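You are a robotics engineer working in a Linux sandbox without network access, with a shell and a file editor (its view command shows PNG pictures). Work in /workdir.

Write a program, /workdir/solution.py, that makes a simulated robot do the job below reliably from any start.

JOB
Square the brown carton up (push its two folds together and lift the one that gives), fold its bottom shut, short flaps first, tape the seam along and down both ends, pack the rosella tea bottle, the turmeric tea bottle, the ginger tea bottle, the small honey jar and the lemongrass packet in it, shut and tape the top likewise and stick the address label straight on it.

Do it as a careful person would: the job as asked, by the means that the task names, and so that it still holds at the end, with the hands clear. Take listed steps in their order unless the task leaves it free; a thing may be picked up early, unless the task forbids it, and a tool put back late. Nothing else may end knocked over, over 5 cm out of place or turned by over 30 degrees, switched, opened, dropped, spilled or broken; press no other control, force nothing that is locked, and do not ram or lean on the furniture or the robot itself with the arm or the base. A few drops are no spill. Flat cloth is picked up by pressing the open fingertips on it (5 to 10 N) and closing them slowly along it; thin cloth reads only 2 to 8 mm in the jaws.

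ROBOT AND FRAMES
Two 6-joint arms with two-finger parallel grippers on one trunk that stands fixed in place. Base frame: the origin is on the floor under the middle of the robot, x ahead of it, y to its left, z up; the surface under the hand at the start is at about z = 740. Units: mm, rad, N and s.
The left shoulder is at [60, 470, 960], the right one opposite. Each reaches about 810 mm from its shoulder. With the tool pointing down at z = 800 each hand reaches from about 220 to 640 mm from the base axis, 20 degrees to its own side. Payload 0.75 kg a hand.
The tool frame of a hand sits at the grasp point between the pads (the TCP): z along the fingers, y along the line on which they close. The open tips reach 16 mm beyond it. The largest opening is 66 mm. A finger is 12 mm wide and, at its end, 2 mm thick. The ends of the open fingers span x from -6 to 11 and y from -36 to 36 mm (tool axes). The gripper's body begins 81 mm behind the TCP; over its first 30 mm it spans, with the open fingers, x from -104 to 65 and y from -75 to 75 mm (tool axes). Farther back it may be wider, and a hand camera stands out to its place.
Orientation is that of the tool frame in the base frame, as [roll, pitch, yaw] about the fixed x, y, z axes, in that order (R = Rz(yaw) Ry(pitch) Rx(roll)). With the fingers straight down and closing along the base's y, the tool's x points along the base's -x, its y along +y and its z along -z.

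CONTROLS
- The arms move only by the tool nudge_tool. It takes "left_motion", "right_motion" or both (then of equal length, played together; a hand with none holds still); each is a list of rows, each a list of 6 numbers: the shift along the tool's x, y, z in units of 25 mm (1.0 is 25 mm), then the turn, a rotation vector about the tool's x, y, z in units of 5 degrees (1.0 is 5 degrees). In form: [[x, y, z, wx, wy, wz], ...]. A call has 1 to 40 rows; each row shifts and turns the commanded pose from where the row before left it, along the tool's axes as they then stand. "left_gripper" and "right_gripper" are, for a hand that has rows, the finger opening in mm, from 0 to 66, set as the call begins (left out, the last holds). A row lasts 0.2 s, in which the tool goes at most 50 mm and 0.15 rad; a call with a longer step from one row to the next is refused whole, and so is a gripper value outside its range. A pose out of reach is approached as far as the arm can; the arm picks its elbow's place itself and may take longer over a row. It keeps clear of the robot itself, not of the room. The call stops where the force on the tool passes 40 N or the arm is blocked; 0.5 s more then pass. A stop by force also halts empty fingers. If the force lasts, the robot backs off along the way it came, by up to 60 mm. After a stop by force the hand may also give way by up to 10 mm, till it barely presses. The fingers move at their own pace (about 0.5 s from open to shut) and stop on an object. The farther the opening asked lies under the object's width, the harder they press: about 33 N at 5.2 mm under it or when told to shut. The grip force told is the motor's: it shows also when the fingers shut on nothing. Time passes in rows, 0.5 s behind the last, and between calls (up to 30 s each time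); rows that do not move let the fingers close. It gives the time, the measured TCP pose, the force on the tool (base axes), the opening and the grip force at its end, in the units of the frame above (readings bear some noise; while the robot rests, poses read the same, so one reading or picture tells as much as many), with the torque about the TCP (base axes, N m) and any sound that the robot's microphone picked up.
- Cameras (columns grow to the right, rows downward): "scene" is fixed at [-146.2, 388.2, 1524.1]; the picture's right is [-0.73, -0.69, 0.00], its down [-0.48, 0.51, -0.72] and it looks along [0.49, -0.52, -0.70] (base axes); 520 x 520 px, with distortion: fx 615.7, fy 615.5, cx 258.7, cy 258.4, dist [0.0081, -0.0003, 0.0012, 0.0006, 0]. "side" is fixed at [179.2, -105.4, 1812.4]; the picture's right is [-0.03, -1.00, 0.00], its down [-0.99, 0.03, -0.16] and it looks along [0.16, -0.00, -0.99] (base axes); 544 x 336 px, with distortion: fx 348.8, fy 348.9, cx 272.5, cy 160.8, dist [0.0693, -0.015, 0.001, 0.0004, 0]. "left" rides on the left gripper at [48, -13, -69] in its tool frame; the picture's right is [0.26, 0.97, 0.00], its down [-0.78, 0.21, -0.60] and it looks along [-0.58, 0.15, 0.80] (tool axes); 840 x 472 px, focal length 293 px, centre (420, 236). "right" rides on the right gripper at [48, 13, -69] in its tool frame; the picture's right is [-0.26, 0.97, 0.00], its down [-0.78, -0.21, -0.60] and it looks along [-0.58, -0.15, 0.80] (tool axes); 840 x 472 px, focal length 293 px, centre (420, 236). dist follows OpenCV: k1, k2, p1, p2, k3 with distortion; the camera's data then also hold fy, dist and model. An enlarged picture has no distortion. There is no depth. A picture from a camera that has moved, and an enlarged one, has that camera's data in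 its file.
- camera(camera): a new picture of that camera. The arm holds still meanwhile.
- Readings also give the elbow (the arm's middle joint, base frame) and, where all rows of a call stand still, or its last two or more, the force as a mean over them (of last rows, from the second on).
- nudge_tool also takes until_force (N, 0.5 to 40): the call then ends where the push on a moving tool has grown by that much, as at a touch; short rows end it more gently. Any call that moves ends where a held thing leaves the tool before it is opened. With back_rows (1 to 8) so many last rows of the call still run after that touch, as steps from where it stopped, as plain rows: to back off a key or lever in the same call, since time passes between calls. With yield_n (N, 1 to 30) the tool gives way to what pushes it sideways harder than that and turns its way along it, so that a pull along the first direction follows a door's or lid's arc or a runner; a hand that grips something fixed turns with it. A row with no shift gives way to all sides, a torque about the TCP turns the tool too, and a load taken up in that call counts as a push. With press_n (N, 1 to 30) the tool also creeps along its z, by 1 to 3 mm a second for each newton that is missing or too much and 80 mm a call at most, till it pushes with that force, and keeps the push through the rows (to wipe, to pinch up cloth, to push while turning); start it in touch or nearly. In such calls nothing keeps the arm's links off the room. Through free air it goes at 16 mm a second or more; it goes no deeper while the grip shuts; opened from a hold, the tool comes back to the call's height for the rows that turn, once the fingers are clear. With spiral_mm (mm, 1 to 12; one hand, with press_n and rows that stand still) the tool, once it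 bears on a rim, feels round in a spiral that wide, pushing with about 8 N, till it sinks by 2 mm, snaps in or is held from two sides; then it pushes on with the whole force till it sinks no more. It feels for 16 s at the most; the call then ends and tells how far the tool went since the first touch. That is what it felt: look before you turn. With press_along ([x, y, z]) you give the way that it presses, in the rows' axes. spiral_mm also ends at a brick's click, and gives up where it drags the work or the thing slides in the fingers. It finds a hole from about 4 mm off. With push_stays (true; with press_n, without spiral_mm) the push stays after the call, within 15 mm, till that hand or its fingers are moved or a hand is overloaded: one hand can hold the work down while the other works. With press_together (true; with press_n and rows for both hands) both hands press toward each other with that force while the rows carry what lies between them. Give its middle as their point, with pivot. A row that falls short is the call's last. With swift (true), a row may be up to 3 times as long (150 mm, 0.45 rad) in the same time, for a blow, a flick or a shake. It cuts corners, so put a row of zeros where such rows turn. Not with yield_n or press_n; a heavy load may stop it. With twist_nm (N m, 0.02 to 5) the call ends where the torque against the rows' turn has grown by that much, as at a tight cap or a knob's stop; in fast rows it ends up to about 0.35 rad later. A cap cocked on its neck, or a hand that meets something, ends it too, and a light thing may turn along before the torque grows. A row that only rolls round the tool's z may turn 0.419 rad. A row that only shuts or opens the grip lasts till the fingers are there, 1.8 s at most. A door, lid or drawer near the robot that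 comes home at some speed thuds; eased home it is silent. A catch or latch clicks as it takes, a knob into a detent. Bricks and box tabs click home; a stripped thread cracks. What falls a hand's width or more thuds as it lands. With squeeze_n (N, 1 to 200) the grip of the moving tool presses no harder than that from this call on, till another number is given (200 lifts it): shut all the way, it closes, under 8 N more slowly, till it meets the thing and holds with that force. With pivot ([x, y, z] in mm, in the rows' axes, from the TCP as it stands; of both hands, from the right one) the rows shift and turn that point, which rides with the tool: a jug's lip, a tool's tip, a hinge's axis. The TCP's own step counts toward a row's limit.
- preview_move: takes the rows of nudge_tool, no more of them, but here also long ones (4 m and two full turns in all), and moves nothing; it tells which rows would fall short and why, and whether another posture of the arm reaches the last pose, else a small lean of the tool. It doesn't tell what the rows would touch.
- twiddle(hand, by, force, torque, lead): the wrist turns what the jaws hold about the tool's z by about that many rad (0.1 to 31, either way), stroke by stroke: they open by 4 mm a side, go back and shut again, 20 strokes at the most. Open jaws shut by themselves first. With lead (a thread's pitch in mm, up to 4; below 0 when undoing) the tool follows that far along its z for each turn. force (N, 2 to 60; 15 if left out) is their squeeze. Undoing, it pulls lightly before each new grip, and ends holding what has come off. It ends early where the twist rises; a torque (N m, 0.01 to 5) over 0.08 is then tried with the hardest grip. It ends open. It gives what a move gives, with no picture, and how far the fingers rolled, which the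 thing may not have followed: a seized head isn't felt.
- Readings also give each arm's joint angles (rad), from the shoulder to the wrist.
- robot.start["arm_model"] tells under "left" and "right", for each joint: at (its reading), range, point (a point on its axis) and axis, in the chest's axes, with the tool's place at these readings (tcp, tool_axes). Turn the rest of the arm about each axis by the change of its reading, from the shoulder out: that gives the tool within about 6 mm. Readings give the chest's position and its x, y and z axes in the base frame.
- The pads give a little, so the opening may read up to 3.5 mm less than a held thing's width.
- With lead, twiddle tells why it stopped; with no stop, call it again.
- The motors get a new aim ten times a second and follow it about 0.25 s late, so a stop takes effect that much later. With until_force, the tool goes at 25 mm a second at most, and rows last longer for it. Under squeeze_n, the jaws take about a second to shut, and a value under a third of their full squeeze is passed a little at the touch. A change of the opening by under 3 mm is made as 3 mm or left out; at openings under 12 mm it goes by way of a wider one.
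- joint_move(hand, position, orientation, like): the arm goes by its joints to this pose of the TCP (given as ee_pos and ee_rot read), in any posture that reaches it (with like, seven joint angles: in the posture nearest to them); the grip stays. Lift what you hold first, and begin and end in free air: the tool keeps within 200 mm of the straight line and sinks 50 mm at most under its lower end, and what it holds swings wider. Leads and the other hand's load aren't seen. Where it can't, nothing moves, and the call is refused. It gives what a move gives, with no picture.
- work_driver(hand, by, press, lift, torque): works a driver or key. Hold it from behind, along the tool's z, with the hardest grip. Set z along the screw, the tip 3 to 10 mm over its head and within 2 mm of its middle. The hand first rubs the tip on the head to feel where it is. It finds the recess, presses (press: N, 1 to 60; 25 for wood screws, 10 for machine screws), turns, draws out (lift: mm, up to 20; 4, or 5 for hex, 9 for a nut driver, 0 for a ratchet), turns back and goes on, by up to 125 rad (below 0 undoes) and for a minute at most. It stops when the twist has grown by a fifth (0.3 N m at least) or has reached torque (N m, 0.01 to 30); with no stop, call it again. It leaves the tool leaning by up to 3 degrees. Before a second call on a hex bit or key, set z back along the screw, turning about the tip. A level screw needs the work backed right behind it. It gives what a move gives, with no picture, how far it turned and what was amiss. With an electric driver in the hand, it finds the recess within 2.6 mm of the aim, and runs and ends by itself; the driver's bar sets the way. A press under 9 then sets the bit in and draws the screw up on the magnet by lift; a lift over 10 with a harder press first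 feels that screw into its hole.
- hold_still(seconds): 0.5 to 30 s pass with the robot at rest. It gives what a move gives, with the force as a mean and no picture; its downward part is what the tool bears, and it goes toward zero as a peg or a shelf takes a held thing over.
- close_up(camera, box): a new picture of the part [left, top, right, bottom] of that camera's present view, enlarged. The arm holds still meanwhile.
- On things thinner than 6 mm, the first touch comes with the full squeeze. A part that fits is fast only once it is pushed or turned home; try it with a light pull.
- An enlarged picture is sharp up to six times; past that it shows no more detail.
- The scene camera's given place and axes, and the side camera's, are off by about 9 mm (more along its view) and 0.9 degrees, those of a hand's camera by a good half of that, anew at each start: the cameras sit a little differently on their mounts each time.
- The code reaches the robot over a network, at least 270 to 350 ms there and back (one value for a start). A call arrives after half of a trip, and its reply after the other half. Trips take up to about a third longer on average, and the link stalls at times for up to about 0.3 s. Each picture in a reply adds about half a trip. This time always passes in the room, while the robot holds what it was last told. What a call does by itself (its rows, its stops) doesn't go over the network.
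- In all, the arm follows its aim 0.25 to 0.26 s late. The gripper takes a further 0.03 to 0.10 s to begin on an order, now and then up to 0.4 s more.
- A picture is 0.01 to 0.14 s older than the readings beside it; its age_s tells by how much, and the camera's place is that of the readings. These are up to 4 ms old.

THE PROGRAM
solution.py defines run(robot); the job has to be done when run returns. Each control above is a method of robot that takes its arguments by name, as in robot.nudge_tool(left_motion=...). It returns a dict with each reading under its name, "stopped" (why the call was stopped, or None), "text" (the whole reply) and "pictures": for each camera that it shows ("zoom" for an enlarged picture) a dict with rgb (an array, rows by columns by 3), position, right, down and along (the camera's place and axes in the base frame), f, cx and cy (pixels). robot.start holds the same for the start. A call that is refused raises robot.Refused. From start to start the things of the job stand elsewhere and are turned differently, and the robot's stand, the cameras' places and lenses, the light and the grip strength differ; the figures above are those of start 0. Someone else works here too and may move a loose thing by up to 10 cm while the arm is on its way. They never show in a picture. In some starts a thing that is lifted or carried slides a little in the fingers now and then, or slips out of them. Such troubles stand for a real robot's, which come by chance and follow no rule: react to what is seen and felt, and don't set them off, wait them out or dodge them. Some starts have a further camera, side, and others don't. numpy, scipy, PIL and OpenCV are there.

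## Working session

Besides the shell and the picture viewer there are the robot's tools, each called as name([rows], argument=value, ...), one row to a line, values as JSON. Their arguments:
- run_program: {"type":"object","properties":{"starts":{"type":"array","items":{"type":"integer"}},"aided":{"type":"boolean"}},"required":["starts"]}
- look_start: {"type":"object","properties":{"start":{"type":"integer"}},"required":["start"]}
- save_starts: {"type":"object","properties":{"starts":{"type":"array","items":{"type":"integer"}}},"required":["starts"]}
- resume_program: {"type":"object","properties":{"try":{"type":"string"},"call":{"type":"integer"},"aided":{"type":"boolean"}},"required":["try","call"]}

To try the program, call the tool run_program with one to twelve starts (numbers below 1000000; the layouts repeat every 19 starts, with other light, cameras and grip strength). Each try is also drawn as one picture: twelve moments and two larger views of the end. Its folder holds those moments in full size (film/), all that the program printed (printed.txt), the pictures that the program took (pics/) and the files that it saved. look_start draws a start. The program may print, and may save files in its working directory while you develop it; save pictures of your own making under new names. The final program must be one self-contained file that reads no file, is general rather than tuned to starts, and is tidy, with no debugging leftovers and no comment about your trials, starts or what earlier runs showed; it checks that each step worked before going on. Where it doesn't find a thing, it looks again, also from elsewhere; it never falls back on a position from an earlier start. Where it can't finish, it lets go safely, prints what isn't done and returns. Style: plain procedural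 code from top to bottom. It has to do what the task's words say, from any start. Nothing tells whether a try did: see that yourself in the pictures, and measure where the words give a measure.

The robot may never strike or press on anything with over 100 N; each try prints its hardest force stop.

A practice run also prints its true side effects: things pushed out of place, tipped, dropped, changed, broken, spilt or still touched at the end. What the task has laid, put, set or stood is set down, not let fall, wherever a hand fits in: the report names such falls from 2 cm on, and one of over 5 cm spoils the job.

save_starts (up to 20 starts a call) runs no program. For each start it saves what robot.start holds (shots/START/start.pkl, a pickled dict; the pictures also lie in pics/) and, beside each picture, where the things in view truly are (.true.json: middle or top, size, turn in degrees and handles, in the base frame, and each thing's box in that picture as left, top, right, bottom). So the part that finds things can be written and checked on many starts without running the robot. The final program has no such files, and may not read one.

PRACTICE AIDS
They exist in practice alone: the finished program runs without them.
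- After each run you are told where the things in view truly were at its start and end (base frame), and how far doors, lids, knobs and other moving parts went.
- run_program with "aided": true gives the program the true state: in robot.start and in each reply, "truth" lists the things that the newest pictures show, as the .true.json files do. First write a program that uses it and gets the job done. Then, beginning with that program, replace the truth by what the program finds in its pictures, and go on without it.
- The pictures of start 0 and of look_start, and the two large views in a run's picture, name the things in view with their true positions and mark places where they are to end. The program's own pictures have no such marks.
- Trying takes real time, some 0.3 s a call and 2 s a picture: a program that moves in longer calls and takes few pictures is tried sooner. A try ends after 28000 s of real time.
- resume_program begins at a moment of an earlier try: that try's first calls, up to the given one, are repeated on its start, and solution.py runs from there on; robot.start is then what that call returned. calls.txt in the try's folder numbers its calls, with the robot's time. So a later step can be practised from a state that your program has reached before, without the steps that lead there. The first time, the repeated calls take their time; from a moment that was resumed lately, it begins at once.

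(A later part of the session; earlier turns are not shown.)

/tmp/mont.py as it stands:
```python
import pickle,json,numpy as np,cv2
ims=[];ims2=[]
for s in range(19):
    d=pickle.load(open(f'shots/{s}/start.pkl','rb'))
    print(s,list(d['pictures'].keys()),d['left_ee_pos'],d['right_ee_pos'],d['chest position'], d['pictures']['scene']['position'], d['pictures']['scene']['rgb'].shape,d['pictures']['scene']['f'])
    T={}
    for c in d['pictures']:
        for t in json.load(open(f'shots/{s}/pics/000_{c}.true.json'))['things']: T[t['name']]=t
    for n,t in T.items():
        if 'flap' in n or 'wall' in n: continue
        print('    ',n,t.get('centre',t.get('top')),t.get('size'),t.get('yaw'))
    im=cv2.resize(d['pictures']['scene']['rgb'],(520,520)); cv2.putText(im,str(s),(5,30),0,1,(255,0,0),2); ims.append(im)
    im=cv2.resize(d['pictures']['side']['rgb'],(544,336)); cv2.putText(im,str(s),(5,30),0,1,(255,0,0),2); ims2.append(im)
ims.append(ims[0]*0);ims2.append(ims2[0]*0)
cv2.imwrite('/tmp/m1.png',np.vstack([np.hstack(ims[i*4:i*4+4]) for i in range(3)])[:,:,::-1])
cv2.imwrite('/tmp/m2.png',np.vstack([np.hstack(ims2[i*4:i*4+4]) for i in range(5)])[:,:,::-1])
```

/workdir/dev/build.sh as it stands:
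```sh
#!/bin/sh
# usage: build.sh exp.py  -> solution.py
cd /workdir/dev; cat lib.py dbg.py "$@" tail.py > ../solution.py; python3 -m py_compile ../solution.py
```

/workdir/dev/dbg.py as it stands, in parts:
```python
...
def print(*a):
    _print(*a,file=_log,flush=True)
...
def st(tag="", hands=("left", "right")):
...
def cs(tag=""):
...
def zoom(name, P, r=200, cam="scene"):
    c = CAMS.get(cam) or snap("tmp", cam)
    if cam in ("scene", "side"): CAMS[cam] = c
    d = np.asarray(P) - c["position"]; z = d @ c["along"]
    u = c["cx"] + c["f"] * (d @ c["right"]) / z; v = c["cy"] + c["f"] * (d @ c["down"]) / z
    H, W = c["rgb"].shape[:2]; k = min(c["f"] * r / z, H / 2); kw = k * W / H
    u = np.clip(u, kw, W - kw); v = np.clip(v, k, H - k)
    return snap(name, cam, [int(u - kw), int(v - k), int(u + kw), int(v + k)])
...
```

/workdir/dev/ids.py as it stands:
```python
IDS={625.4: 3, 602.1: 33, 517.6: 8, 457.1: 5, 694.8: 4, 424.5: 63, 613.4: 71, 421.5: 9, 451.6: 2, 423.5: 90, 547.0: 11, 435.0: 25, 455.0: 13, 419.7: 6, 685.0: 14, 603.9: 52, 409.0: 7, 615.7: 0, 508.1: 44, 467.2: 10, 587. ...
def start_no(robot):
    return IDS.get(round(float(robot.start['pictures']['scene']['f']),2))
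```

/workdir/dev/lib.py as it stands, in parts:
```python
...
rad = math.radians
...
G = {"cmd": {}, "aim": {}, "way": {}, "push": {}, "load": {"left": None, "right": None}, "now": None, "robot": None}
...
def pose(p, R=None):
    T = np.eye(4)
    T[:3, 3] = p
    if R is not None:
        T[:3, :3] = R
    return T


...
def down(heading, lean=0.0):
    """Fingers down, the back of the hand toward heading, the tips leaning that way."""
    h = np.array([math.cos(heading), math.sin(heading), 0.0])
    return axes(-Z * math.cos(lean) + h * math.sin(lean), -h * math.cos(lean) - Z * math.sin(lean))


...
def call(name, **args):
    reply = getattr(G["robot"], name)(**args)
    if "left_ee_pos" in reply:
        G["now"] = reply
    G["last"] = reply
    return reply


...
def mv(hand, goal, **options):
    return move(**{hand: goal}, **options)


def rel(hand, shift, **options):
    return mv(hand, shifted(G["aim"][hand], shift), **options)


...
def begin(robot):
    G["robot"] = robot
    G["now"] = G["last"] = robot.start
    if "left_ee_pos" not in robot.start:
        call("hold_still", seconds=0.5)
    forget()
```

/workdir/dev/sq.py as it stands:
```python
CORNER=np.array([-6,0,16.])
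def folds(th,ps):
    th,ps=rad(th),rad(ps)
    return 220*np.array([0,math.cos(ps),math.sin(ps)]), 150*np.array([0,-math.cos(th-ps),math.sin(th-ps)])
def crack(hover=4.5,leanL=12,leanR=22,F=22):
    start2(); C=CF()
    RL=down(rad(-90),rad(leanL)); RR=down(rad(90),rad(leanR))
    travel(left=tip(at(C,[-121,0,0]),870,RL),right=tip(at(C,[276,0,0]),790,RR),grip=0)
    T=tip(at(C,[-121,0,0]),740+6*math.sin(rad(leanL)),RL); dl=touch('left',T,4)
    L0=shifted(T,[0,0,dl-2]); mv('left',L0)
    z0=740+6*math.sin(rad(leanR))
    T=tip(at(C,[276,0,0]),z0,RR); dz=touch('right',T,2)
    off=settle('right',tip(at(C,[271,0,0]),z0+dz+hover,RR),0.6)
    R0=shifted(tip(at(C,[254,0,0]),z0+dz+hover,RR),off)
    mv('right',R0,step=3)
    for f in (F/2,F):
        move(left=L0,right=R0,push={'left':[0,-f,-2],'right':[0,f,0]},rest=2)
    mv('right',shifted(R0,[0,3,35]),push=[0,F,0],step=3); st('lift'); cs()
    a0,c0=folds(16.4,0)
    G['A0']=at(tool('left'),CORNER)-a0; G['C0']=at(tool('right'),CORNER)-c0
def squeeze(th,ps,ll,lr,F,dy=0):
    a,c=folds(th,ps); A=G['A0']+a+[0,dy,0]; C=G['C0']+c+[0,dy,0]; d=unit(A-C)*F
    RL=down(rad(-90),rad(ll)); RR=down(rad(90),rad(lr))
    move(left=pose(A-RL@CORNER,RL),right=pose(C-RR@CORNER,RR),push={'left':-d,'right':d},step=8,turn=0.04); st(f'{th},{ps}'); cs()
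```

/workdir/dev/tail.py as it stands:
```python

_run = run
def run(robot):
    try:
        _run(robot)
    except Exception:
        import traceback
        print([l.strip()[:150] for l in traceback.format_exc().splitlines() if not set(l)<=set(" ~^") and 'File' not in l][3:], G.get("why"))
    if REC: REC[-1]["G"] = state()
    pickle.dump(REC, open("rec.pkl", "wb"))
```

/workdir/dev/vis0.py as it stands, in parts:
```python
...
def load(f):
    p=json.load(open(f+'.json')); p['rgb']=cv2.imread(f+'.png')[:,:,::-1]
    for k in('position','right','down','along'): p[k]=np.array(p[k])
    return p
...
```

run_program(starts=[14,33,52], aided=true)

```text
start 14: the program ran to its end; ended at 89 s after 27 calls; force stops 0; side effects: none; picture: runs/025_start14/film.png
truly, at the start (base frame, mm): brown carton middle [363.0, -75.0, 742.0], turned -90.0 degrees; rosella tea bottle middle [421.0, 278.0, 795.0], turned 113.0 degrees; brown carton inside top [303.0, -75.0, 818.0], turned -90.0 degrees; turmeric tea bottle middle [247.0, 180.0, 795.0], turned -92.0 degrees; ginger tea bottle middle [251.0, 255.0, 795.0], turned -106.0 degrees; small honey jar middle [316.0, 140.0, 772.0], turned 88.0 degrees; lemongrass packet middle [334.0, 259.0, 770.0], turned 87.0 degrees; address label middle [478.0, 175.0, 815.0], turned -90.0 degrees; brown carton left wall middle [363.0, -40.0, 748.0], turned to 2.0 degrees (shut 90.0, open 0.0); brown carton left bottom flap middle [263.0, -40.0, 748.0], turned to 0.0 degrees (shut 90.0, open 0.0); brown carton front bottom flap middle [259.0, -75.0, 742.0], turned to 0.0 degrees (shut 90.0, open 0.0); brown carton left top flap middle [463.0, -40.0, 748.0], turned to 0.0 degrees (shut 90.0, open 0.0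); brown carton front top flap middle [467.0, -75.0, 742.0], turned to 0.0 degrees (shut 90.0, open 0.0); brown carton back wall middle [363.0, -225.0, 751.0], turned to 178.0 degrees (shut 90.0, open 0.0); brown carton back bottom flap middle [259.0, -225.0, 751.0], turned to 0.0 degrees (shut 90.0, open 0.0); brown carton back top flap middle [467.0, -225.0, 751.0], turned to 0.0 degrees (shut 90.0, open 0.0)
truly, at the end (base frame, mm): brown carton middle [341.0, -104.0, 742.0], turned -80.0 degrees; rosella tea bottle middle [421.0, 278.0, 795.0], turned 113.0 degrees; brown carton inside top [282.0, -115.0, 818.0], turned -80.0 degrees; turmeric tea bottle middle [247.0, 180.0, 795.0], turned -92.0 degrees; ginger tea bottle middle [251.0, 255.0, 795.0], turned -106.0 degrees; small honey jar middle [316.0, 140.0, 772.0], turned 88.0 degrees; lemongrass packet middle [334.0, 259.0, 770.0], turned 87.0 degrees; address label middle [478.0, 175.0, 815.0], turned -90.0 degrees; brown carton left wall middle [335.0, -70.0, 748.0], turned to 2.0 degrees (shut 90.0, open 0.0); brown carton right wall middle [374.0, -287.0, 744.0], turned to 2.0 degrees (shut 90.0, open 0.0); brown carton back wall middle [368.0, -252.0, 751.0], turned to 178.0 degrees (shut 90.0, open 0.0); brown carton back bottom flap middle [265.0, -270.0, 751.0], turned to -0.0 degrees (shut 90.0, open 0.0); brown carton left top flap middle [433.0, -52.0, 748.0], turned to 0.0 degrees (shut 90.0, open 0.0); brown carton left bottom flap middle [236.0, -88.0, 748.0], turned to 0.0 degrees (shut 90.0, open 0.0); brown carton right top flap middle [472.0, -269.0, 744.0], turned to 0.0 degrees (shut 90.0, open 0.0); brown carton front top flap middle [443.0, -86.0, 742.0], turned to -0.0 degrees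 (shut 90.0, open 0.0)
truly, parts that move: brown carton left wall turns from 90 (shut) to 0 (open) degrees: 2 at the start, 2 to 2 on the way, 2 at the end; brown carton left bottom flap turns from 90 (shut) to 0 (open) degrees: 0 at the start, 0 to 0 on the way, 0 at the end; brown carton front bottom flap turns from 90 (shut) to 0 (open) degrees: 0 at the start, 0 to 0 on the way, 0 at the end; brown carton left top flap turns from 90 (shut) to 0 (open) degrees: 0 at the start, 0 to 0 on the way, 0 at the end; brown carton front top flap turns from 90 (shut) to 0 (open) degrees: 0 at the start, 0 to 0 on the way, -0 at the end; brown carton back wall turns from 90 (shut) to 0 (open) degrees: 178 at the start, 178 to 178 on the way, 178 at the end; brown carton back bottom flap turns from 90 (shut) to 0 (open) degrees: 0 at the start, 0 to 0 on the way, -0 at the end; brown carton back top flap turns from 90 (shut) to 0 (open) degrees: 0 at the start, 0 to 0 on the way, -0 at the end

start 33: the program ran to its end; ended at 69 s after 39 calls; force stops 4, the hardest at 43 N; side effects: none; picture: runs/025_start33/film.png
truly, at the start (base frame, mm): brown carton middle [363.0, -75.0, 742.0], turned -90.0 degrees; rosella tea bottle middle [421.0, 278.0, 795.0], turned 113.0 degrees; brown carton inside top [303.0, -75.0, 818.0], turned -90.0 degrees; turmeric tea bottle middle [247.0, 180.0, 795.0], turned -92.0 degrees; ginger tea bottle middle [251.0, 255.0, 795.0], turned -106.0 degrees; small honey jar middle [316.0, 140.0, 772.0], turned 88.0 degrees; lemongrass packet middle [334.0, 259.0, 770.0], turned 87.0 degrees; address label middle [478.0, 175.0, 815.0], turned -90.0 degrees; brown carton left wall middle [363.0, -40.0, 748.0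], turned to 2.0 degrees (shut 90.0, open 0.0); brown carton left bottom flap middle [263.0, -40.0, 748.0], turned to 0.0 degrees (shut 90.0, open 0.0); brown carton front bottom flap middle [259.0, -75.0, 742.0], turned to 0.0 degrees (shut 90.0, open 0.0); brown carton left top flap middle [463.0, -40.0, 748.0], turned to 0.0 degrees (shut 90.0, open 0.0); brown carton front top flap middle [467.0, -75.0, 742.0], turned to 0.0 degrees (shut 90.0, open 0.0); brown carton back wall middle [363.0, -225.0, 751.0], turned to 178.0 degrees (shut 90.0, open 0.0); brown carton back bottom flap middle [259.0, -225.0, 751.0], turned to 0.0 degrees (shut 90.0, open 0.0); label feeder middle [504.0, 175.0, 777.0], turned -90.0 degrees
truly, at the end (base frame, mm): brown carton middle [393.0, -155.0, 742.0], turned -102.0 degrees; rosella tea bottle middle [421.0, 278.0, 795.0], turned 113.0 degrees; brown carton inside top [335.0, -143.0, 818.0], turned -102.0 degrees; turmeric tea bottle middle [247.0, 180.0, 795.0], turned -92.0 degrees; ginger tea bottle middle [251.0, 255.0, 795.0], turned -106.0 degrees; small honey jar middle [316.0, 140.0, 772.0], turned 88.0 degrees; lemongrass packet middle [334.0, 259.0, 770.0], turned 87.0 degrees; address label middle [478.0, 175.0, 815.0], turned -90.0 degrees; brown carton right wall middle [371.0, -262.0, 819.0], turned to 91.5 degrees (shut 90.0, open 0.0); brown carton right top flap middle [469.0, -283.0, 819.0], turned to 0.0 degrees (shut 90.0, open 0.0); brown carton right bottom flap middle [273.0, -242.0, 819.0], turned to -0.0 degrees (shut 90.0, open 0.0); blue tape gun middle [372.0, -471.0, 769.0], turned 10.0 degrees; brown carton back wall middle [394.0, -151.0, 895.0], turned to 88.5 degrees (shut 90.0, open 0.0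); brown carton back top flap middle [496.0, -172.0, 895.0], turned to 0.1 degrees (shut 90.0, open 0.0); brown carton back bottom flap middle [293.0, -130.0, 895.0], turned to 0.1 degrees (shut 90.0, open 0.0); brown carton left bottom flap middle [318.0, -23.0, 819.0], turned to 0.0 degrees (shut 90.0, open 0.0)
truly, parts that move: brown carton left wall turns from 90 (shut) to 0 (open) degrees: 2 at the start, 2 to 135 on the way, 134.7 at the end; brown carton left bottom flap turns from 90 (shut) to 0 (open) degrees: 0 at the start, 0 to 0 on the way, 0 at the end; brown carton front bottom flap turns from 90 (shut) to 0 (open) degrees: 0 at the start, 0 to 0 on the way, 0 at the end; brown carton left top flap turns from 90 (shut) to 0 (open) degrees: 0 at the start, 0 to 0 on the way, 0 at the end; brown carton front top flap turns from 90 (shut) to 0 (open) degrees: 0 at the start, 0 to 0 on the way, 0 at the end; brown carton back wall turns from 90 (shut) to 0 (open) degrees: 178 at the start, 45 to 178 on the way, 88.5 at the end; brown carton back bottom flap turns from 90 (shut) to 0 (open) degrees: 0 at the start, 0 to 0.1 on the way, 0.1 at the end; brown carton back top flap turns from 90 (shut) to 0 (open) degrees: 0 at the start, 0 to 0.1 on the way, 0.1 at the end

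start 52: the program ran to its end; ended at 58 s after 30 calls; force stops 0; side effects: order carton left is still touched; picture: runs/025_start52/film.png
truly, at the start (base frame, mm): brown carton middle [363.0, -75.0, 742.0], turned -90.0 degrees; rosella tea bottle middle [421.0, 278.0, 795.0], turned 113.0 degrees; brown carton inside top [303.0, -75.0, 818.0], turned -90.0 degrees; turmeric tea bottle middle [247.0, 180.0, 795.0], turned -92.0 degrees; ginger tea bottle middle [251.0, 255.0, 795.0], turned -106.0 degrees; small honey jar middle [316.0, 140.0, 772.0], turned 88.0 degrees; lemongrass packet middle [334.0, 259.0, 770.0], turned 87.0 degrees; address label middle [478.0, 175.0, 815.0], turned -90.0 degrees; brown carton left wall middle [363.0, -40.0, 748.0], turned to 2.0 degrees (shut 90.0, open 0.0); brown carton left bottom flap middle [263.0, -40.0, 748.0], turned to 0.0 degrees (shut 90.0, open 0.0); brown carton front bottom flap middle [259.0, -75.0, 742.0], turned to 0.0 degrees (shut 90.0, open 0.0); brown carton back wall middle [363.0, -225.0, 751.0], turned to 178.0 degrees (shut 90.0, open 0.0); brown carton left top flap middle [463.0, -40.0, 748.0], turned to 0.0 degrees (shut 90.0, open 0.0); brown carton front top flap middle [467.0, -75.0, 742.0], turned to 0.0 degrees (shut 90.0, open 0.0); brown carton back bottom flap middle [259.0, -225.0, 751.0], turned to 0.0 degrees (shut 90.0, open 0.0); brown carton right wall middle [363.0, -260.0, 744.0], turned to 2.0 degrees (shut 90.0, open 0.0)
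truly, at the end (base frame, mm): brown carton middle [367.0, -67.0, 761.0], turned -91.0 degrees; rosella tea bottle middle [421.0, 278.0, 795.0], turned 113.0 degrees; brown carton inside top [308.0, -79.0, 837.0], turned -91.0 degrees; turmeric tea bottle middle [247.0, 180.0, 795.0], turned -92.0 degrees; ginger tea bottle middle [251.0, 255.0, 795.0], turned -106.0 degrees; small honey jar middle [316.0, 140.0, 772.0], turned 88.0 degrees; lemongrass packet middle [334.0, 259.0, 770.0], turned 87.0 degrees; address label middle [478.0, 175.0, 815.0], turned -90.0 degrees; brown carton left wall middle [368.0, -22.0, 823.0], turned to 41.5 degrees (shut 90.0, open 0.0); brown carton right wall middle [364.0, -240.0, 781.0], turned to 41.5 degrees (shut 90.0, open 0.0); brown carton left top flap middle [468.0, -24.0, 823.0], turned to 0.0 degrees (shut 90.0, open 0.0); brown carton left bottom flap middle [269.0, -19.0, 823.0], turned to 0.0 degrees (shut 90.0, open 0.0); blue tape gun middle [372.0, -471.0, 769.0], turned 10.0 degrees; brown carton back wall middle [365.0, -195.0, 843.0], turned to 138.5 degrees (shut 90.0, open 0.0); brown carton right top flap middle [463.0, -242.0, 781.0], turned to -0.0 degrees (shut 90.0, open 0.0); brown carton right bottom flap middle [264.0, -238.0, 781.0], turned to -0.0 degrees (shut 90.0, open 0.0)
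truly, parts that move: brown carton left wall turns from 90 (shut) to 0 (open) degrees: 2 at the start, 2 to 94.5 on the way, 41.5 at the end; brown carton left bottom flap turns from 90 (shut) to 0 (open) degrees: 0 at the start, 0 to 0 on the way, 0 at the end; brown carton front bottom flap turns from 90 (shut) to 0 (open) degrees: 0 at the start, 0 to 0 on the way, 0 at the end; brown carton back wall turns from 90 (shut) to 0 (open) degrees: 178 at the start, 85.5 to 178 on the way, 138.5 at the end; brown carton left top flap turns from 90 (shut) to 0 (open) degrees: 0 at the start, 0 to 0 on the way, 0 at the end; brown carton front top flap turns from 90 (shut) to 0 (open) degrees: 0 at the start, 0 to 0 on the way, 0 at the end; brown carton back bottom flap turns from 90 (shut) to 0 (open) degrees: 0 at the start, 0 to 0 on the way, 0 at the end; brown carton right wall turns from 90 (shut) to 0 (open) degrees: 2 at the start, 2 to 94.5 on the way, 41.5 at the end
```

```bash
cd /workdir/dev; ./log | grep -v "t=.*|l.*|r" | cut -c1-110; ./mont.py -c 6 -w 320 'z*'
```

```text
## /workdir/runs/025_start14
 C=[341 -104 742] -80/0 lw=2
 C=[341 -104 742] -80/0 lw=2
 C=[341 -104 742] -80/0 lw=2
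 C=[341 -104 742] -80/0 lw=2
 C=[341 -104 742] -80/0 lw=2
held C=[341 -104 742] -80/0 lw=2
 C=[341 -104 742] -80/0 lw=2
 C=[341 -104 742] -80/0 lw=2
 C=[341 -104 742] -80/0 lw=2
z1 C=[341 -104 742] -80/0 lw=2
z2 C=[341 -104 742] -80/0 lw=2
## /workdir/runs/025_start33
 C=[364 -66 742] -91/0 lw=16.5
 C=[366 -85 750] -91/5 lw=31.1
 C=[371 -114 757] -94/8 lw=47.9
 C=[374 -148 757] -95/8 lw=63
 C=[372 -184 757] -94/8 lw=78
 C=[372 -214 754] -94/6 lw=90.6
z0 C=[372 -215 754] -95/6 lw=91.1
90 t=39 |r [362 -330 908] e=[0.1 2.5 0.2] F=[-4 -3 16] g=0
 C=[372 -215 754] -94/7 lw=97.3
left off C=[372 -214 742] -94/0 bb=0.1 bt=0.1 lw=91.5
100 t=47 |r [364 -303 906] e=[2.3 3.5 0.5] F=[0 -1 13] g=0
 C=[372 -214 742] -94/0 bb=0.1 bt=0.1 lw=101.2
115 t=48 |r [360 -266 892] e=[-1.8 3.8 -2.7] F=[-1 0 9] g=0
 C=[364 -218 742] -94/0 bb=0.1 bt=0.1 lw=118.8
130 t=50 |r [359 -242 864] e=[-3.3 -5.5 -9.2] F=[-4 -4 3] g=0
 C=[362 -220 742] -94/0 bb=0.1 bt=0.1 lw=134
145 t=52 |r [372 -211 860] e=[9.6 -1.4 15.3] F=[-11 -12 35] g=0
 C=[376 -190 742] -97/0 bb=0.1 bt=0.1 lw=135
160 t=53 |r [373 -210 857] e=[0. 0. 0.] F=[4 4 -2] g=0 STOP stopped in row 2 (right hand): the force on the to
 C=[379 -183 742] -98/0 bb=0.1 bt=0.1 lw=134.4
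170 t=55 |r [378 -202 852] e=[0. 0. 0.] F=[4 3 -1] g=0 STOP stopped in row 6 (right hand): the force on the to
 C=[387 -172 742] -100/0 bb=0.1 bt=0.1 lw=134.7
176 t=57 |r [384 -195 849] e=[0. 0. 0.] F=[5 2 -2] g=0 STOP stopped in row 6 (right hand): the force on the to
 C=[394 -163 742] -101/0 bb=0.1 bt=0.1 lw=134.7
z1 C=[394 -163 742] -101/0 bb=0.1 bt=0.1 rw=134.6
160 t=60 |r [381 -197 845] e=[0. 0. 0.] F=[0 -1 3] g=0 STOP stopped in row 6 (right hand): the force on the to
 C=[394 -162 742] -101/0 bb=0.1 bt=0.1 rw=135
140 t=61 |r [364 -218 856] e=[1.4 -0.6 1.2] F=[6 4 -4] g=0
 C=[392 -159 742] -101/0 bb=0.1 bt=0.1 rw=121.4
120 t=63 |r [362 -258 889] e=[-0.4 -0.1 1.2] F=[6 4 -2] g=0
 C=[393 -155 742] -102/0 bb=0.1 bt=0.1 rw=96.9
100 t=66 |r [363 -306 909] e=[0.8 0.3 3.1] F=[7 2 -2] g=0
 C=[393 -155 742] -102/0 bb=0.1 bt=0.1 rw=91.5
90 t=67 |r [363 -332 913] e=[1. 0.5 4.7] F=[5 2 -2] g=0
 C=[393 -155 742] -102/0 bb=0.1 bt=0.1 rw=91.5
z2 C=[393 -155 742] -102/0 bb=0.1 bt=0.1 rw=91.5
## /workdir/runs/025_start52
 C=[364 -66 742] -91/0 lw=16.8 rw=16.8
 C=[365 -70 753] -90/6 lw=31.9 rw=31.8
 C=[366 -74 774] -91/17 lw=48.8 rw=48.8
 C=[366 -79 791] -91/27 lw=64.2 rw=64.2
 C=[363 -92 815] -91/42 lw=94.5 rw=94.5
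 C=[368 -75 789] -92/26 lw=61.3 rw=61.3
 C=[365 -91 815] -91/42 lw=94 rw=94
 C=[368 -75 790] -92/26 lw=61.6 rw=61.6
 C=[364 -90 815] -91/42 lw=94.1 rw=94.1
 C=[368 -75 790] -92/26 lw=61.4 rw=61.4
 C=[364 -91 815] -91/42 lw=94.2 rw=94.2
 C=[370 -75 793] -92/28 lw=65 rw=65
 C=[368 -69 776] -92/18 lw=50.2 rw=50.2
 C=[367 -67 761] -91/10 lw=41.5 rw=41.5
z1 C=[367 -67 761] -91/10 lw=41.5 rw=41.5
['/workdir/runs/025_start52', '/workdir/runs/025_start14', '/workdir/runs/025_start33'] 6
```

View /tmp/a.png

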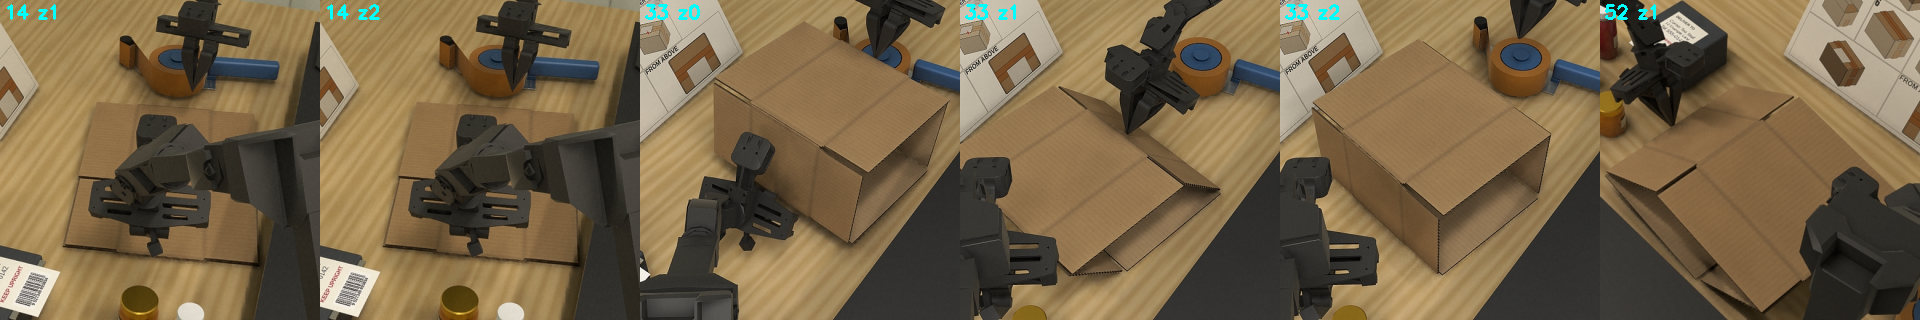

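```bash
cd /workdir/dev; cat > rec.py <<'E'
#!/usr/bin/env python3
"""rec.py run start [from to] : one line per call"""
import sys,pickle,glob,numpy as np
np.set_printoptions(precision=0,suppress=True,linewidth=200)
run,start=map(int,sys.argv[1:3]); a,b=(map(int,sys.argv[3:5]) if len(sys.argv)>3 else (1,9999))
d=glob.glob(f'/workdir/runs/{run:03d}_start{start}')[0]
R=pickle.load(open(d+'/rec.pkl','rb')); off=len(open(d+'/calls.txt').read().strip().splitlines())-len(R)
f=lambda v:' '.join('%.0f'%x for x in v)
for i,r in enumerate(R):
    if not a<=i+1+off<=b: continue
    p=r['reply']; s=f"{i+1+off} {r['name'][:5]} t={p.get('time_s',0):.0f}"
    if 'left_ee_pos' in p:
        for h in('left','right'): s+=f" |{h[0]} {f(p[h+'_ee_pos'])} F {f(p[h+'_contact_force'])}"
    t={x['name']:x for x in p.get('truth',[])}
    c=t.get('brown carton')
    if c: s+=f" |C {f(c['centre'])} {c['yaw']:g}/{c['tilt']}"
    for n,x in sorted(t.items()):
        if x.get('now') and abs(x['now'])>1.5 and 'back wall' not in n and 'right wall' not in n: w=n.split()[2:]; s+=f" {w[0][0]}{w[1][0]}={x['now']:g}"
    if p.get('stopped'): s+=' STOP '+p['stopped'][:60]
    print(s)
E
chmod +x rec.py; ./rec.py 25 14 3 16; ./rec.py 25 33 6 14;  ./rec.py 25 52 6 14; python3 - <<'E'
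import pickle
R=pickle.load(open('/workdir/runs/025_start33/rec.pkl','rb'))
print({k for r in R for k in r['reply']})
E
```

```text
3 nudge t=9 |l 364 50 887 F -6 7 0 |r 363 -357 805 F 1 -0 2 |C 363 -75 742 -90/0 lw=2
4 nudge t=12 |l 363 49 772 F 0 -2 3 |r 363 -358 805 F 0 -0 3 |C 363 -75 742 -90/0 lw=2
5 nudge t=14 |l 362 51 753 F -2 4 6 |r 363 -358 805 F -0 1 2 |C 363 -75 742 -90/0 lw=2
6 nudge t=15 |l 362 50 753 F -4 5 10 |r 363 -358 805 F -1 1 2 |C 363 -75 742 -90/0 lw=2
7 nudge t=16 |l 362 50 753 F -4 4 7 |r 364 -358 772 F 1 -0 3 |C 363 -75 742 -90/0 lw=2
8 nudge t=18 |l 363 49 753 F -1 2 4 |r 364 -358 759 F -10 -5 22 |C 363 -75 742 -90/0 lw=2
9 nudge t=20 |l 363 49 753 F -2 5 10 |r 362 -352 762 F -0 0 -6 |C 363 -75 742 -90/0 lw=2
10 nudge t=21 |l 363 49 753 F -3 3 10 |r 363 -352 764 F -1 -0 -5 |C 363 -75 742 -90/0 lw=2
11 nudge t=23 |l 363 49 753 F -2 4 8 |r 363 -336 764 F -4 -2 3 |C 363 -70 742 -90/0 lw=2
12 nudge t=24 |l 363 48 754 F -6 18 5 |r 363 -332 764 F -3 -10 3 |C 363 -66 742 -90/0 lw=2
13 nudge t=26 |l 363 48 754 F -5 30 6 |r 363 -332 764 F -4 -20 2 |C 363 -66 742 -90/0 lw=2
14 nudge t=29 |l 324 9 760 F -2 5 1 |r 351 -298 803 F -1 -1 -5 |C 341 -104 742 -80/0 lw=2
15 nudge t=32 |l 308 -14 797 F 7 -9 -4 |r 338 -271 825 F 0 -0 -5 |C 341 -104 742 -80/0 lw=2
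16 nudge t=34 |l 311 -13 828 F 5 -9 -4 |r 341 -268 838 F 1 -0 -5 |C 341 -104 742 -80/0 lw=2
6 nudge t=14 |l 362 50 753 F -6 8 7 |r 363 -358 804 F 1 0 2 |C 363 -75 742 -90/0 lw=2
7 nudge t=16 |l 362 50 753 F -5 9 7 |r 363 -357 771 F 2 1 3 |C 363 -75 742 -90/0 lw=2
8 nudge t=18 |l 362 50 753 F -4 6 6 |r 362 -358 759 F -12 -6 25 |C 363 -75 742 -90/0 lw=2
9 nudge t=19 |l 362 50 753 F -6 8 10 |r 362 -353 764 F -0 -1 -6 |C 363 -75 742 -90/0 lw=2
10 nudge t=20 |l 362 50 753 F -6 8 10 |r 363 -352 764 F -4 -0 2 |C 363 -75 742 -90/0 lw=2
11 nudge t=22 |l 362 50 753 F -6 8 9 |r 363 -336 763 F -4 -2 4 |C 363 -69 742 -90/0 lw=2
12 nudge t=23 |l 362 48 753 F -3 13 5 |r 363 -332 763 F -2 -11 2 |C 364 -66 742 -91/0 lw=2
13 nudge t=25 |l 363 47 753 F -2 25 6 |r 363 -332 764 F -6 -22 2 |C 364 -66 742 -91/0 lw=2.1
14 nudge t=28 |l 363 47 753 F -2 25 6 |r 362 -327 800 F 0 -19 -4 |C 364 -66 742 -91/0 lw=16.5
6 nudge t=14 |l 362 50 753 F -7 9 9 |r 363 -357 805 F 1 0 2 |C 363 -75 742 -90/0 lw=2
7 nudge t=16 |l 362 50 753 F -8 10 8 |r 364 -358 772 F 1 0 4 |C 363 -75 742 -90/0 lw=2
8 nudge t=18 |l 362 50 753 F -6 7 9 |r 362 -358 759 F -10 -5 25 |C 363 -75 742 -90/0 lw=2
9 nudge t=19 |l 362 50 753 F -7 9 13 |r 362 -352 764 F 0 -1 -6 |C 363 -75 742 -90/0 lw=2
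10 nudge t=20 |l 362 50 753 F -7 10 13 |r 363 -352 764 F -3 0 1 |C 363 -75 742 -90/0 lw=2
11 nudge t=22 |l 362 50 753 F -7 10 11 |r 364 -336 763 F -4 -2 4 |C 364 -69 742 -90/0 lw=2
12 nudge t=24 |l 363 47 754 F -3 12 6 |r 363 -332 764 F -3 -11 2 |C 364 -66 742 -90/0 lw=2
13 nudge t=25 |l 363 47 754 F -2 25 7 |r 363 -332 764 F -4 -22 4 |C 364 -66 742 -90/0 lw=2
14 nudge t=28 |l 363 47 754 F -1 24 4 |r 363 -327 801 F -1 -20 -2 |C 364 -66 742 -91/0 lw=16.8
{'stops so far', 'left_ee_rot', 'left_grasp_force', 'left_moment', 'truth', 'right_grasp_force', 'taken', 'right_moment', 'stopped in row 2 (right hand)', 'left_ee_pos', 'left_finger_gap', 'right_contact_force', 'left_contact_force', "right joints allow a turn about the tool's z of", 'stopped', 'right_finger_gap', 'right_elbow', 'right_joint angles', "left joints allow a turn about the tool's z of", 'left_joint angles', 'chest axes', 'stopped in row 6 (right hand)', 'time_s', 'chest position', '1.87 times; it has an f, cx and cy of its own', 'right_ee_rot', 'left_elbow', 'right_ee_pos'}
```

```bash
cd /workdir/dev; sed -i "s/def crack(hover=4.5,leanL=12,leanR=22,F=22)/def crack(hover=4.5,leanL=12,leanR=22,F=18)/; s/'left':\[0,-f,-2\]/'left':[0,-0.85*f,-7]/" sq.py
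cat > e10.py <<'E'
UP=((30,5,18,22,14),(45,15,23,20,11),(60,25,30,20,8),(87,40,35,20,5))
def look(n): zoom(n,[363,-130,820],240); cs(n)
def let_go():
    squeeze(75,33,35,20,0); squeeze(65,27,35,20,0); squeeze(50,18,30,20,0); squeeze(35,10,25,20,0); rel('right',[0,-30,10]); rel('left',[0,25,20]); look('z1')
def hold():
    crack()
    for a in UP: squeeze(*a)
    call('hold_still',seconds=20); cs('held')
    let_go()
def far():
    crack()
    for a in UP+((105,46,38,20,5),(125,55,42,20,5),(105,35,48,20,2),(90,30,45,20,0)): squeeze(*a)
    let_go()
def flatten(over):
    crack()
    for a in ((30,4,18,22,14,-20),(45,6,28,20,11,-50),(60,6,40,20,8,-85),(75,6,46,20,6,-120),(84,4,50,20,5,-150)): squeeze(*a)
    RR=down(rad(90),rad(20))
    def go(th,F):
        C=G['C0']+folds(th,0)[1]+[0,-150,0]
        mv('right',pose(C-RR@CORNER,RR),push=F,step=8); st(f'{th}',['right']); cs()
    go(88,[0,4,-12])
    rel('left',[0,90,60]); cs('left off')
    if over:
        for th,F in ((100,[0,3,-12]),(115,[0,2,-11]),(130,[0,0,-10]),(110,[0,0,-3])): go(th,F)
    for th in (90,75,60): go(th,[0,0,0])
    rel('right',[0,-20,30]); look('z2')
def run(robot):
    n=start_no(robot)
    begin(robot)
    {14:hold,33:far,52:lambda:flatten(0),71:lambda:flatten(1)}[n]()
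E
./build.sh ids.py common.py sq.py e10.py
```

```text
(no output)
```

run_program(starts=[14,33,52,71], aided=true)

```text
start 14: the program ran to its end; ended at 68 s after 27 calls; force stops 0; side effects: none; picture: runs/026_start14/film.png
truly, at the start (base frame, mm): brown carton middle [363.0, -75.0, 742.0], turned -90.0 degrees; rosella tea bottle middle [421.0, 278.0, 795.0], turned 113.0 degrees; brown carton inside top [303.0, -75.0, 818.0], turned -90.0 degrees; turmeric tea bottle middle [247.0, 180.0, 795.0], turned -92.0 degrees; ginger tea bottle middle [251.0, 255.0, 795.0], turned -106.0 degrees; small honey jar middle [316.0, 140.0, 772.0], turned 88.0 degrees; lemongrass packet middle [334.0, 259.0, 770.0], turned 87.0 degrees; address label middle [478.0, 175.0, 815.0], turned -90.0 degrees; brown carton left wall middle [363.0, -40.0, 748.0], turned to 2.0 degrees (shut 90.0, open 0.0); brown carton left bottom flap middle [263.0, -40.0, 748.0], turned to 0.0 degrees (shut 90.0, open 0.0); brown carton front bottom flap middle [259.0, -75.0, 742.0], turned to 0.0 degrees (shut 90.0, open 0.0); brown carton left top flap middle [463.0, -40.0, 748.0], turned to 0.0 degrees (shut 90.0, open 0.0); brown carton front top flap middle [467.0, -75.0, 742.0], turned to 0.0 degrees (shut 90.0, open 0.0); brown carton back wall middle [363.0, -225.0, 751.0], turned to 178.0 degrees (shut 90.0, open 0.0); brown carton back bottom flap middle [259.0, -225.0, 751.0], turned to 0.0 degrees (shut 90.0, open 0.0); brown carton back top flap middle [467.0, -225.0, 751.0], turned to 0.0 degrees (shut 90.0, open 0.0)
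truly, at the end (base frame, mm): brown carton middle [366.0, -64.0, 742.0], turned -92.0 degrees; rosella tea bottle middle [421.0, 278.0, 795.0], turned 113.0 degrees; brown carton inside top [306.0, -62.0, 819.0], turned -92.0 degrees; turmeric tea bottle middle [247.0, 180.0, 795.0], turned -92.0 degrees; ginger tea bottle middle [251.0, 255.0, 795.0], turned -106.0 degrees; small honey jar middle [316.0, 140.0, 772.0], turned 88.0 degrees; lemongrass packet middle [334.0, 259.0, 770.0], turned 87.0 degrees; address label middle [478.0, 175.0, 815.0], turned -90.0 degrees; brown carton left wall middle [368.0, -8.0, 796.0], turned to 42.3 degrees (shut 90.0, open 0.0); brown carton right wall middle [361.0, -230.0, 793.0], turned to 42.3 degrees (shut 90.0, open 0.0); brown carton left top flap middle [467.0, -11.0, 796.0], turned to 0.1 degrees (shut 90.0, open 0.0); brown carton left bottom flap middle [268.0, -5.0, 796.0], turned to 0.1 degrees (shut 90.0, open 0.0); blue tape gun middle [372.0, -471.0, 769.0], turned 10.0 degrees; brown carton right top flap middle [460.0, -233.0, 793.0], turned to 0.0 degrees (shut 90.0, open 0.0); brown carton right bottom flap middle [261.0, -227.0, 793.0], turned to 0.0 degrees (shut 90.0, open 0.0); label feeder middle [504.0, 175.0, 777.0], turned -90.0 degrees
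truly, parts that move: brown carton left wall turns from 90 (shut) to 0 (open) degrees: 2 at the start, 2 to 91.5 on the way, 42.3 at the end; brown carton left bottom flap turns from 90 (shut) to 0 (open) degrees: 0 at the start, 0 to 0.1 on the way, 0.1 at the end; brown carton front bottom flap turns from 90 (shut) to 0 (open) degrees: 0 at the start, 0 to 0 on the way, -0 at the end; brown carton left top flap turns from 90 (shut) to 0 (open) degrees: 0 at the start, 0 to 0.1 on the way, 0.1 at the end; brown carton front top flap turns from 90 (shut) to 0 (open) degrees: 0 at the start, 0 to 0 on the way, 0 at the end; brown carton back wall turns from 90 (shut) to 0 (open) degrees: 178 at the start, 88.5 to 178 on the way, 137.7 at the end; brown carton back bottom flap turns from 90 (shut) to 0 (open) degrees: 0 at the start, 0 to 0 on the way, 0 at the end; brown carton back top flap turns from 90 (shut) to 0 (open) degrees: 0 at the start, 0 to 0 on the way, 0 at the end

start 33: the program ran to its end; ended at 54 s after 30 calls; force stops 0; side effects: none; picture: runs/026_start33/film.png
truly, at the start (base frame, mm): brown carton middle [363.0, -75.0, 742.0], turned -90.0 degrees; rosella tea bottle middle [421.0, 278.0, 795.0], turned 113.0 degrees; brown carton inside top [303.0, -75.0, 818.0], turned -90.0 degrees; turmeric tea bottle middle [247.0, 180.0, 795.0], turned -92.0 degrees; ginger tea bottle middle [251.0, 255.0, 795.0], turned -106.0 degrees; small honey jar middle [316.0, 140.0, 772.0], turned 88.0 degrees; lemongrass packet middle [334.0, 259.0, 770.0], turned 87.0 degrees; address label middle [478.0, 175.0, 815.0], turned -90.0 degrees; brown carton left wall middle [363.0, -40.0, 748.0], turned to 2.0 degrees (shut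 90.0, open 0.0); brown carton left bottom flap middle [263.0, -40.0, 748.0], turned to 0.0 degrees (shut 90.0, open 0.0); brown carton front bottom flap middle [259.0, -75.0, 742.0], turned to 0.0 degrees (shut 90.0, open 0.0); brown carton left top flap middle [463.0, -40.0, 748.0], turned to 0.0 degrees (shut 90.0, open 0.0); brown carton front top flap middle [467.0, -75.0, 742.0], turned to 0.0 degrees (shut 90.0, open 0.0); brown carton back wall middle [363.0, -225.0, 751.0], turned to 178.0 degrees (shut 90.0, open 0.0); brown carton back bottom flap middle [259.0, -225.0, 751.0], turned to 0.0 degrees (shut 90.0, open 0.0); label feeder middle [504.0, 175.0, 777.0], turned -90.0 degrees
truly, at the end (base frame, mm): brown carton middle [366.0, -73.0, 742.0], turned -92.0 degrees; rosella tea bottle middle [421.0, 278.0, 795.0], turned 113.0 degrees; brown carton inside top [306.0, -71.0, 819.0], turned -92.0 degrees; turmeric tea bottle middle [247.0, 180.0, 795.0], turned -92.0 degrees; ginger tea bottle middle [251.0, 255.0, 795.0], turned -106.0 degrees; small honey jar middle [316.0, 140.0, 772.0], turned 88.0 degrees; lemongrass packet middle [334.0, 259.0, 770.0], turned 87.0 degrees; address label middle [478.0, 175.0, 815.0], turned -90.0 degrees; brown carton left wall middle [368.0, 3.0, 810.0], turned to 61.0 degrees (shut 90.0, open 0.0); brown carton left top flap middle [468.0, 0.0, 810.0], turned to 0.0 degrees (shut 90.0, open 0.0); brown carton left bottom flap middle [268.0, 5.0, 810.0], turned to 0.0 degrees (shut 90.0, open 0.0); brown carton right wall middle [361.0, -221.0, 808.0], turned to 61.0 degrees (shut 90.0, open 0.0); blue tape gun middle [372.0, -471.0, 769.0], turned 10.0 degrees; brown carton right top flap middle [461.0,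 -224.0, 808.0], turned to -0.0 degrees (shut 90.0, open 0.0); brown carton right bottom flap middle [262.0, -218.0, 808.0], turned to -0.0 degrees (shut 90.0, open 0.0); label feeder middle [504.0, 175.0, 777.0], turned -90.0 degrees
truly, parts that move: brown carton left wall turns from 90 (shut) to 0 (open) degrees: 2 at the start, 2 to 129.9 on the way, 61 at the end; brown carton left bottom flap turns from 90 (shut) to 0 (open) degrees: 0 at the start, 0 to 0 on the way, 0 at the end; brown carton front bottom flap turns from 90 (shut) to 0 (open) degrees: 0 at the start, 0 to 0 on the way, -0 at the end; brown carton left top flap turns from 90 (shut) to 0 (open) degrees: 0 at the start, 0 to 0 on the way, 0 at the end; brown carton front top flap turns from 90 (shut) to 0 (open) degrees: 0 at the start, 0 to 0 on the way, 0 at the end; brown carton back wall turns from 90 (shut) to 0 (open) degrees: 178 at the start, 50.1 to 178 on the way, 119 at the end; brown carton back bottom flap turns from 90 (shut) to 0 (open) degrees: 0 at the start, 0 to 0 on the way, 0 at the end; brown carton back top flap turns from 90 (shut) to 0 (open) degrees: 0 at the start, 0 to 0 on the way, 0 at the end

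start 52: the program ran to its end; ended at 47 s after 26 calls; force stops 0; side effects: none; picture: runs/026_start52/film.png
truly, at the start (base frame, mm): brown carton middle [363.0, -75.0, 742.0], turned -90.0 degrees; rosella tea bottle middle [421.0, 278.0, 795.0], turned 113.0 degrees; brown carton inside top [303.0, -75.0, 818.0], turned -90.0 degrees; turmeric tea bottle middle [247.0, 180.0, 795.0], turned -92.0 degrees; ginger tea bottle middle [251.0, 255.0, 795.0], turned -106.0 degrees; small honey jar middle [316.0, 140.0, 772.0], turned 88.0 degrees; lemongrass packet middle [334.0, 259.0, 770.0], turned 87.0 degrees; address label middle [478.0, 175.0, 815.0], turned -90.0 degrees; brown carton left wall middle [363.0, -40.0, 748.0], turned to 2.0 degrees (shut 90.0, open 0.0); brown carton left bottom flap middle [263.0, -40.0, 748.0], turned to 0.0 degrees (shut 90.0, open 0.0); brown carton front bottom flap middle [259.0, -75.0, 742.0], turned to 0.0 degrees (shut 90.0, open 0.0); brown carton back wall middle [363.0, -225.0, 751.0], turned to 178.0 degrees (shut 90.0, open 0.0); brown carton left top flap middle [463.0, -40.0, 748.0], turned to 0.0 degrees (shut 90.0, open 0.0); brown carton front top flap middle [467.0, -75.0, 742.0], turned to 0.0 degrees (shut 90.0, open 0.0); brown carton back bottom flap middle [259.0, -225.0, 751.0], turned to 0.0 degrees (shut 90.0, open 0.0); brown carton right wall middle [363.0, -260.0, 744.0], turned to 2.0 degrees (shut 90.0, open 0.0)
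truly, at the end (base frame, mm): brown carton middle [377.0, -157.0, 742.0], turned -95.0 degrees; rosella tea bottle middle [421.0, 278.0, 795.0], turned 113.0 degrees; brown carton inside top [317.0, -152.0, 818.0], turned -95.0 degrees; turmeric tea bottle middle [247.0, 180.0, 795.0], turned -92.0 degrees; ginger tea bottle middle [251.0, 255.0, 795.0], turned -106.0 degrees; small honey jar middle [316.0, 140.0, 772.0], turned 88.0 degrees; lemongrass packet middle [334.0, 259.0, 770.0], turned 87.0 degrees; address label middle [478.0, 175.0, 815.0], turned -90.0 degrees; brown carton left wall middle [382.0, -104.0, 793.0], turned to 39.4 degrees (shut 90.0, open 0.0); brown carton left bottom flap middle [282.0, -95.0, 793.0], turned to 0.0 degrees (shut 90.0, open 0.0); brown carton left top flap middle [481.0, -113.0, 793.0], turned to 0.0 degrees (shut 90.0, open 0.0); blue tape gun middle [372.0, -471.0, 769.0], turned 10.0 degrees; brown carton right wall middle [361.0, -326.0, 790.0], turned to 39.4 degrees (shut 90.0, open 0.0); brown carton back wall middle [366.0, -272.0, 841.0], turned to 140.6 degrees (shut 90.0, open 0.0); brown carton right top flap middle [460.0, -335.0, 790.0], turned to -0.0 degrees (shut 90.0, open 0.0); brown carton right bottom flap middle [261.0, -316.0, 790.0], turned to -0.0 degrees (shut 90.0, open 0.0)
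truly, parts that move: brown carton left wall turns from 90 (shut) to 0 (open) degrees: 2 at the start, 2 to 94 on the way, 39.4 at the end; brown carton left bottom flap turns from 90 (shut) to 0 (open) degrees: 0 at the start, 0 to 0 on the way, 0 at the end; brown carton front bottom flap turns from 90 (shut) to 0 (open) degrees: 0 at the start, 0 to 0 on the way, 0 at the end; brown carton back wall turns from 90 (shut) to 0 (open) degrees: 178 at the start, 86 to 178 on the way, 140.6 at the end; brown carton left top flap turns from 90 (shut) to 0 (open) degrees: 0 at the start, 0 to 0 on the way, 0 at the end; brown carton front top flap turns from 90 (shut) to 0 (open) degrees: 0 at the start, 0 to 0 on the way, 0 at the end; brown carton back bottom flap turns from 90 (shut) to 0 (open) degrees: 0 at the start, 0 to 0.1 on the way, 0.1 at the end; brown carton right wall turns from 90 (shut) to 0 (open) degrees: 2 at the start, 2 to 94 on the way, 39.4 at the end

start 71: the program ran to its end; ended at 56 s after 30 calls; force stops 0; side effects: none; picture: runs/026_start71/film.png
truly, at the start (base frame, mm): brown carton middle [363.0, -75.0, 742.0], turned -90.0 degrees; rosella tea bottle middle [421.0, 278.0, 795.0], turned 113.0 degrees; brown carton inside top [303.0, -75.0, 818.0], turned -90.0 degrees; turmeric tea bottle middle [247.0, 180.0, 795.0], turned -92.0 degrees; ginger tea bottle middle [251.0, 255.0, 795.0], turned -106.0 degrees; small honey jar middle [316.0, 140.0, 772.0], turned 88.0 degrees; lemongrass packet middle [334.0, 259.0, 770.0], turned 87.0 degrees; address label middle [478.0, 175.0, 815.0], turned -90.0 degrees; brown carton left wall middle [363.0, -40.0, 748.0], turned to 2.0 degrees (shut 90.0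, open 0.0); brown carton left bottom flap middle [263.0, -40.0, 748.0], turned to 0.0 degrees (shut 90.0, open 0.0); brown carton front bottom flap middle [259.0, -75.0, 742.0], turned to 0.0 degrees (shut 90.0, open 0.0); brown carton back wall middle [363.0, -225.0, 751.0], turned to 178.0 degrees (shut 90.0, open 0.0); brown carton left top flap middle [463.0, -40.0, 748.0], turned to 0.0 degrees (shut 90.0, open 0.0); brown carton back bottom flap middle [259.0, -225.0, 751.0], turned to 0.0 degrees (shut 90.0, open 0.0); brown carton front top flap middle [467.0, -75.0, 742.0], turned to 0.0 degrees (shut 90.0, open 0.0); brown carton back top flap middle [467.0, -225.0, 751.0], turned to 0.0 degrees (shut 90.0, open 0.0)
truly, at the end (base frame, mm): brown carton middle [366.0, -195.0, 742.0], turned -95.0 degrees; rosella tea bottle middle [421.0, 278.0, 795.0], turned 113.0 degrees; brown carton inside top [307.0, -190.0, 818.0], turned -95.0 degrees; turmeric tea bottle middle [247.0, 180.0, 795.0], turned -92.0 degrees; ginger tea bottle middle [251.0, 255.0, 795.0], turned -106.0 degrees; small honey jar middle [316.0, 140.0, 772.0], turned 88.0 degrees; lemongrass packet middle [334.0, 259.0, 770.0], turned 87.0 degrees; address label middle [478.0, 175.0, 815.0], turned -90.0 degrees; brown carton left wall middle [375.0, -103.0, 817.0], turned to 75.2 degrees (shut 90.0, open 0.0); brown carton right wall middle [354.0, -326.0, 816.0], turned to 75.2 degrees (shut 90.0, open 0.0); brown carton left bottom flap middle [276.0, -94.0, 817.0], turned to 0.0 degrees (shut 90.0, open 0.0); brown carton left top flap middle [475.0, -112.0, 817.0], turned to 0.0 degrees (shut 90.0, open 0.0); blue tape gun middle [372.0, -471.0, 769.0], turned 10.0 degrees;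 brown carton right top flap middle [454.0, -335.0, 816.0], turned to -0.0 degrees (shut 90.0, open 0.0); brown carton right bottom flap middle [255.0, -316.0, 816.0], turned to -0.0 degrees (shut 90.0, open 0.0); brown carton back wall middle [363.0, -233.0, 891.0], turned to 104.8 degrees (shut 90.0, open 0.0)
truly, parts that move: brown carton left wall turns from 90 (shut) to 0 (open) degrees: 2 at the start, 2 to 132.6 on the way, 75.2 at the end; brown carton left bottom flap turns from 90 (shut) to 0 (open) degrees: 0 at the start, 0 to 0 on the way, 0 at the end; brown carton front bottom flap turns from 90 (shut) to 0 (open) degrees: 0 at the start, 0 to 0 on the way, 0 at the end; brown carton back wall turns from 90 (shut) to 0 (open) degrees: 178 at the start, 47.4 to 178 on the way, 104.8 at the end; brown carton left top flap turns from 90 (shut) to 0 (open) degrees: 0 at the start, 0 to 0 on the way, 0 at the end; brown carton back bottom flap turns from 90 (shut) to 0 (open) degrees: 0 at the start, 0 to 0.1 on the way, 0.1 at the end; brown carton front top flap turns from 90 (shut) to 0 (open) degrees: 0 at the start, 0 to 0 on the way, 0 at the end; brown carton back top flap turns from 90 (shut) to 0 (open) degrees: 0 at the start, 0 to 0.1 on the way, 0.1 at the end
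```

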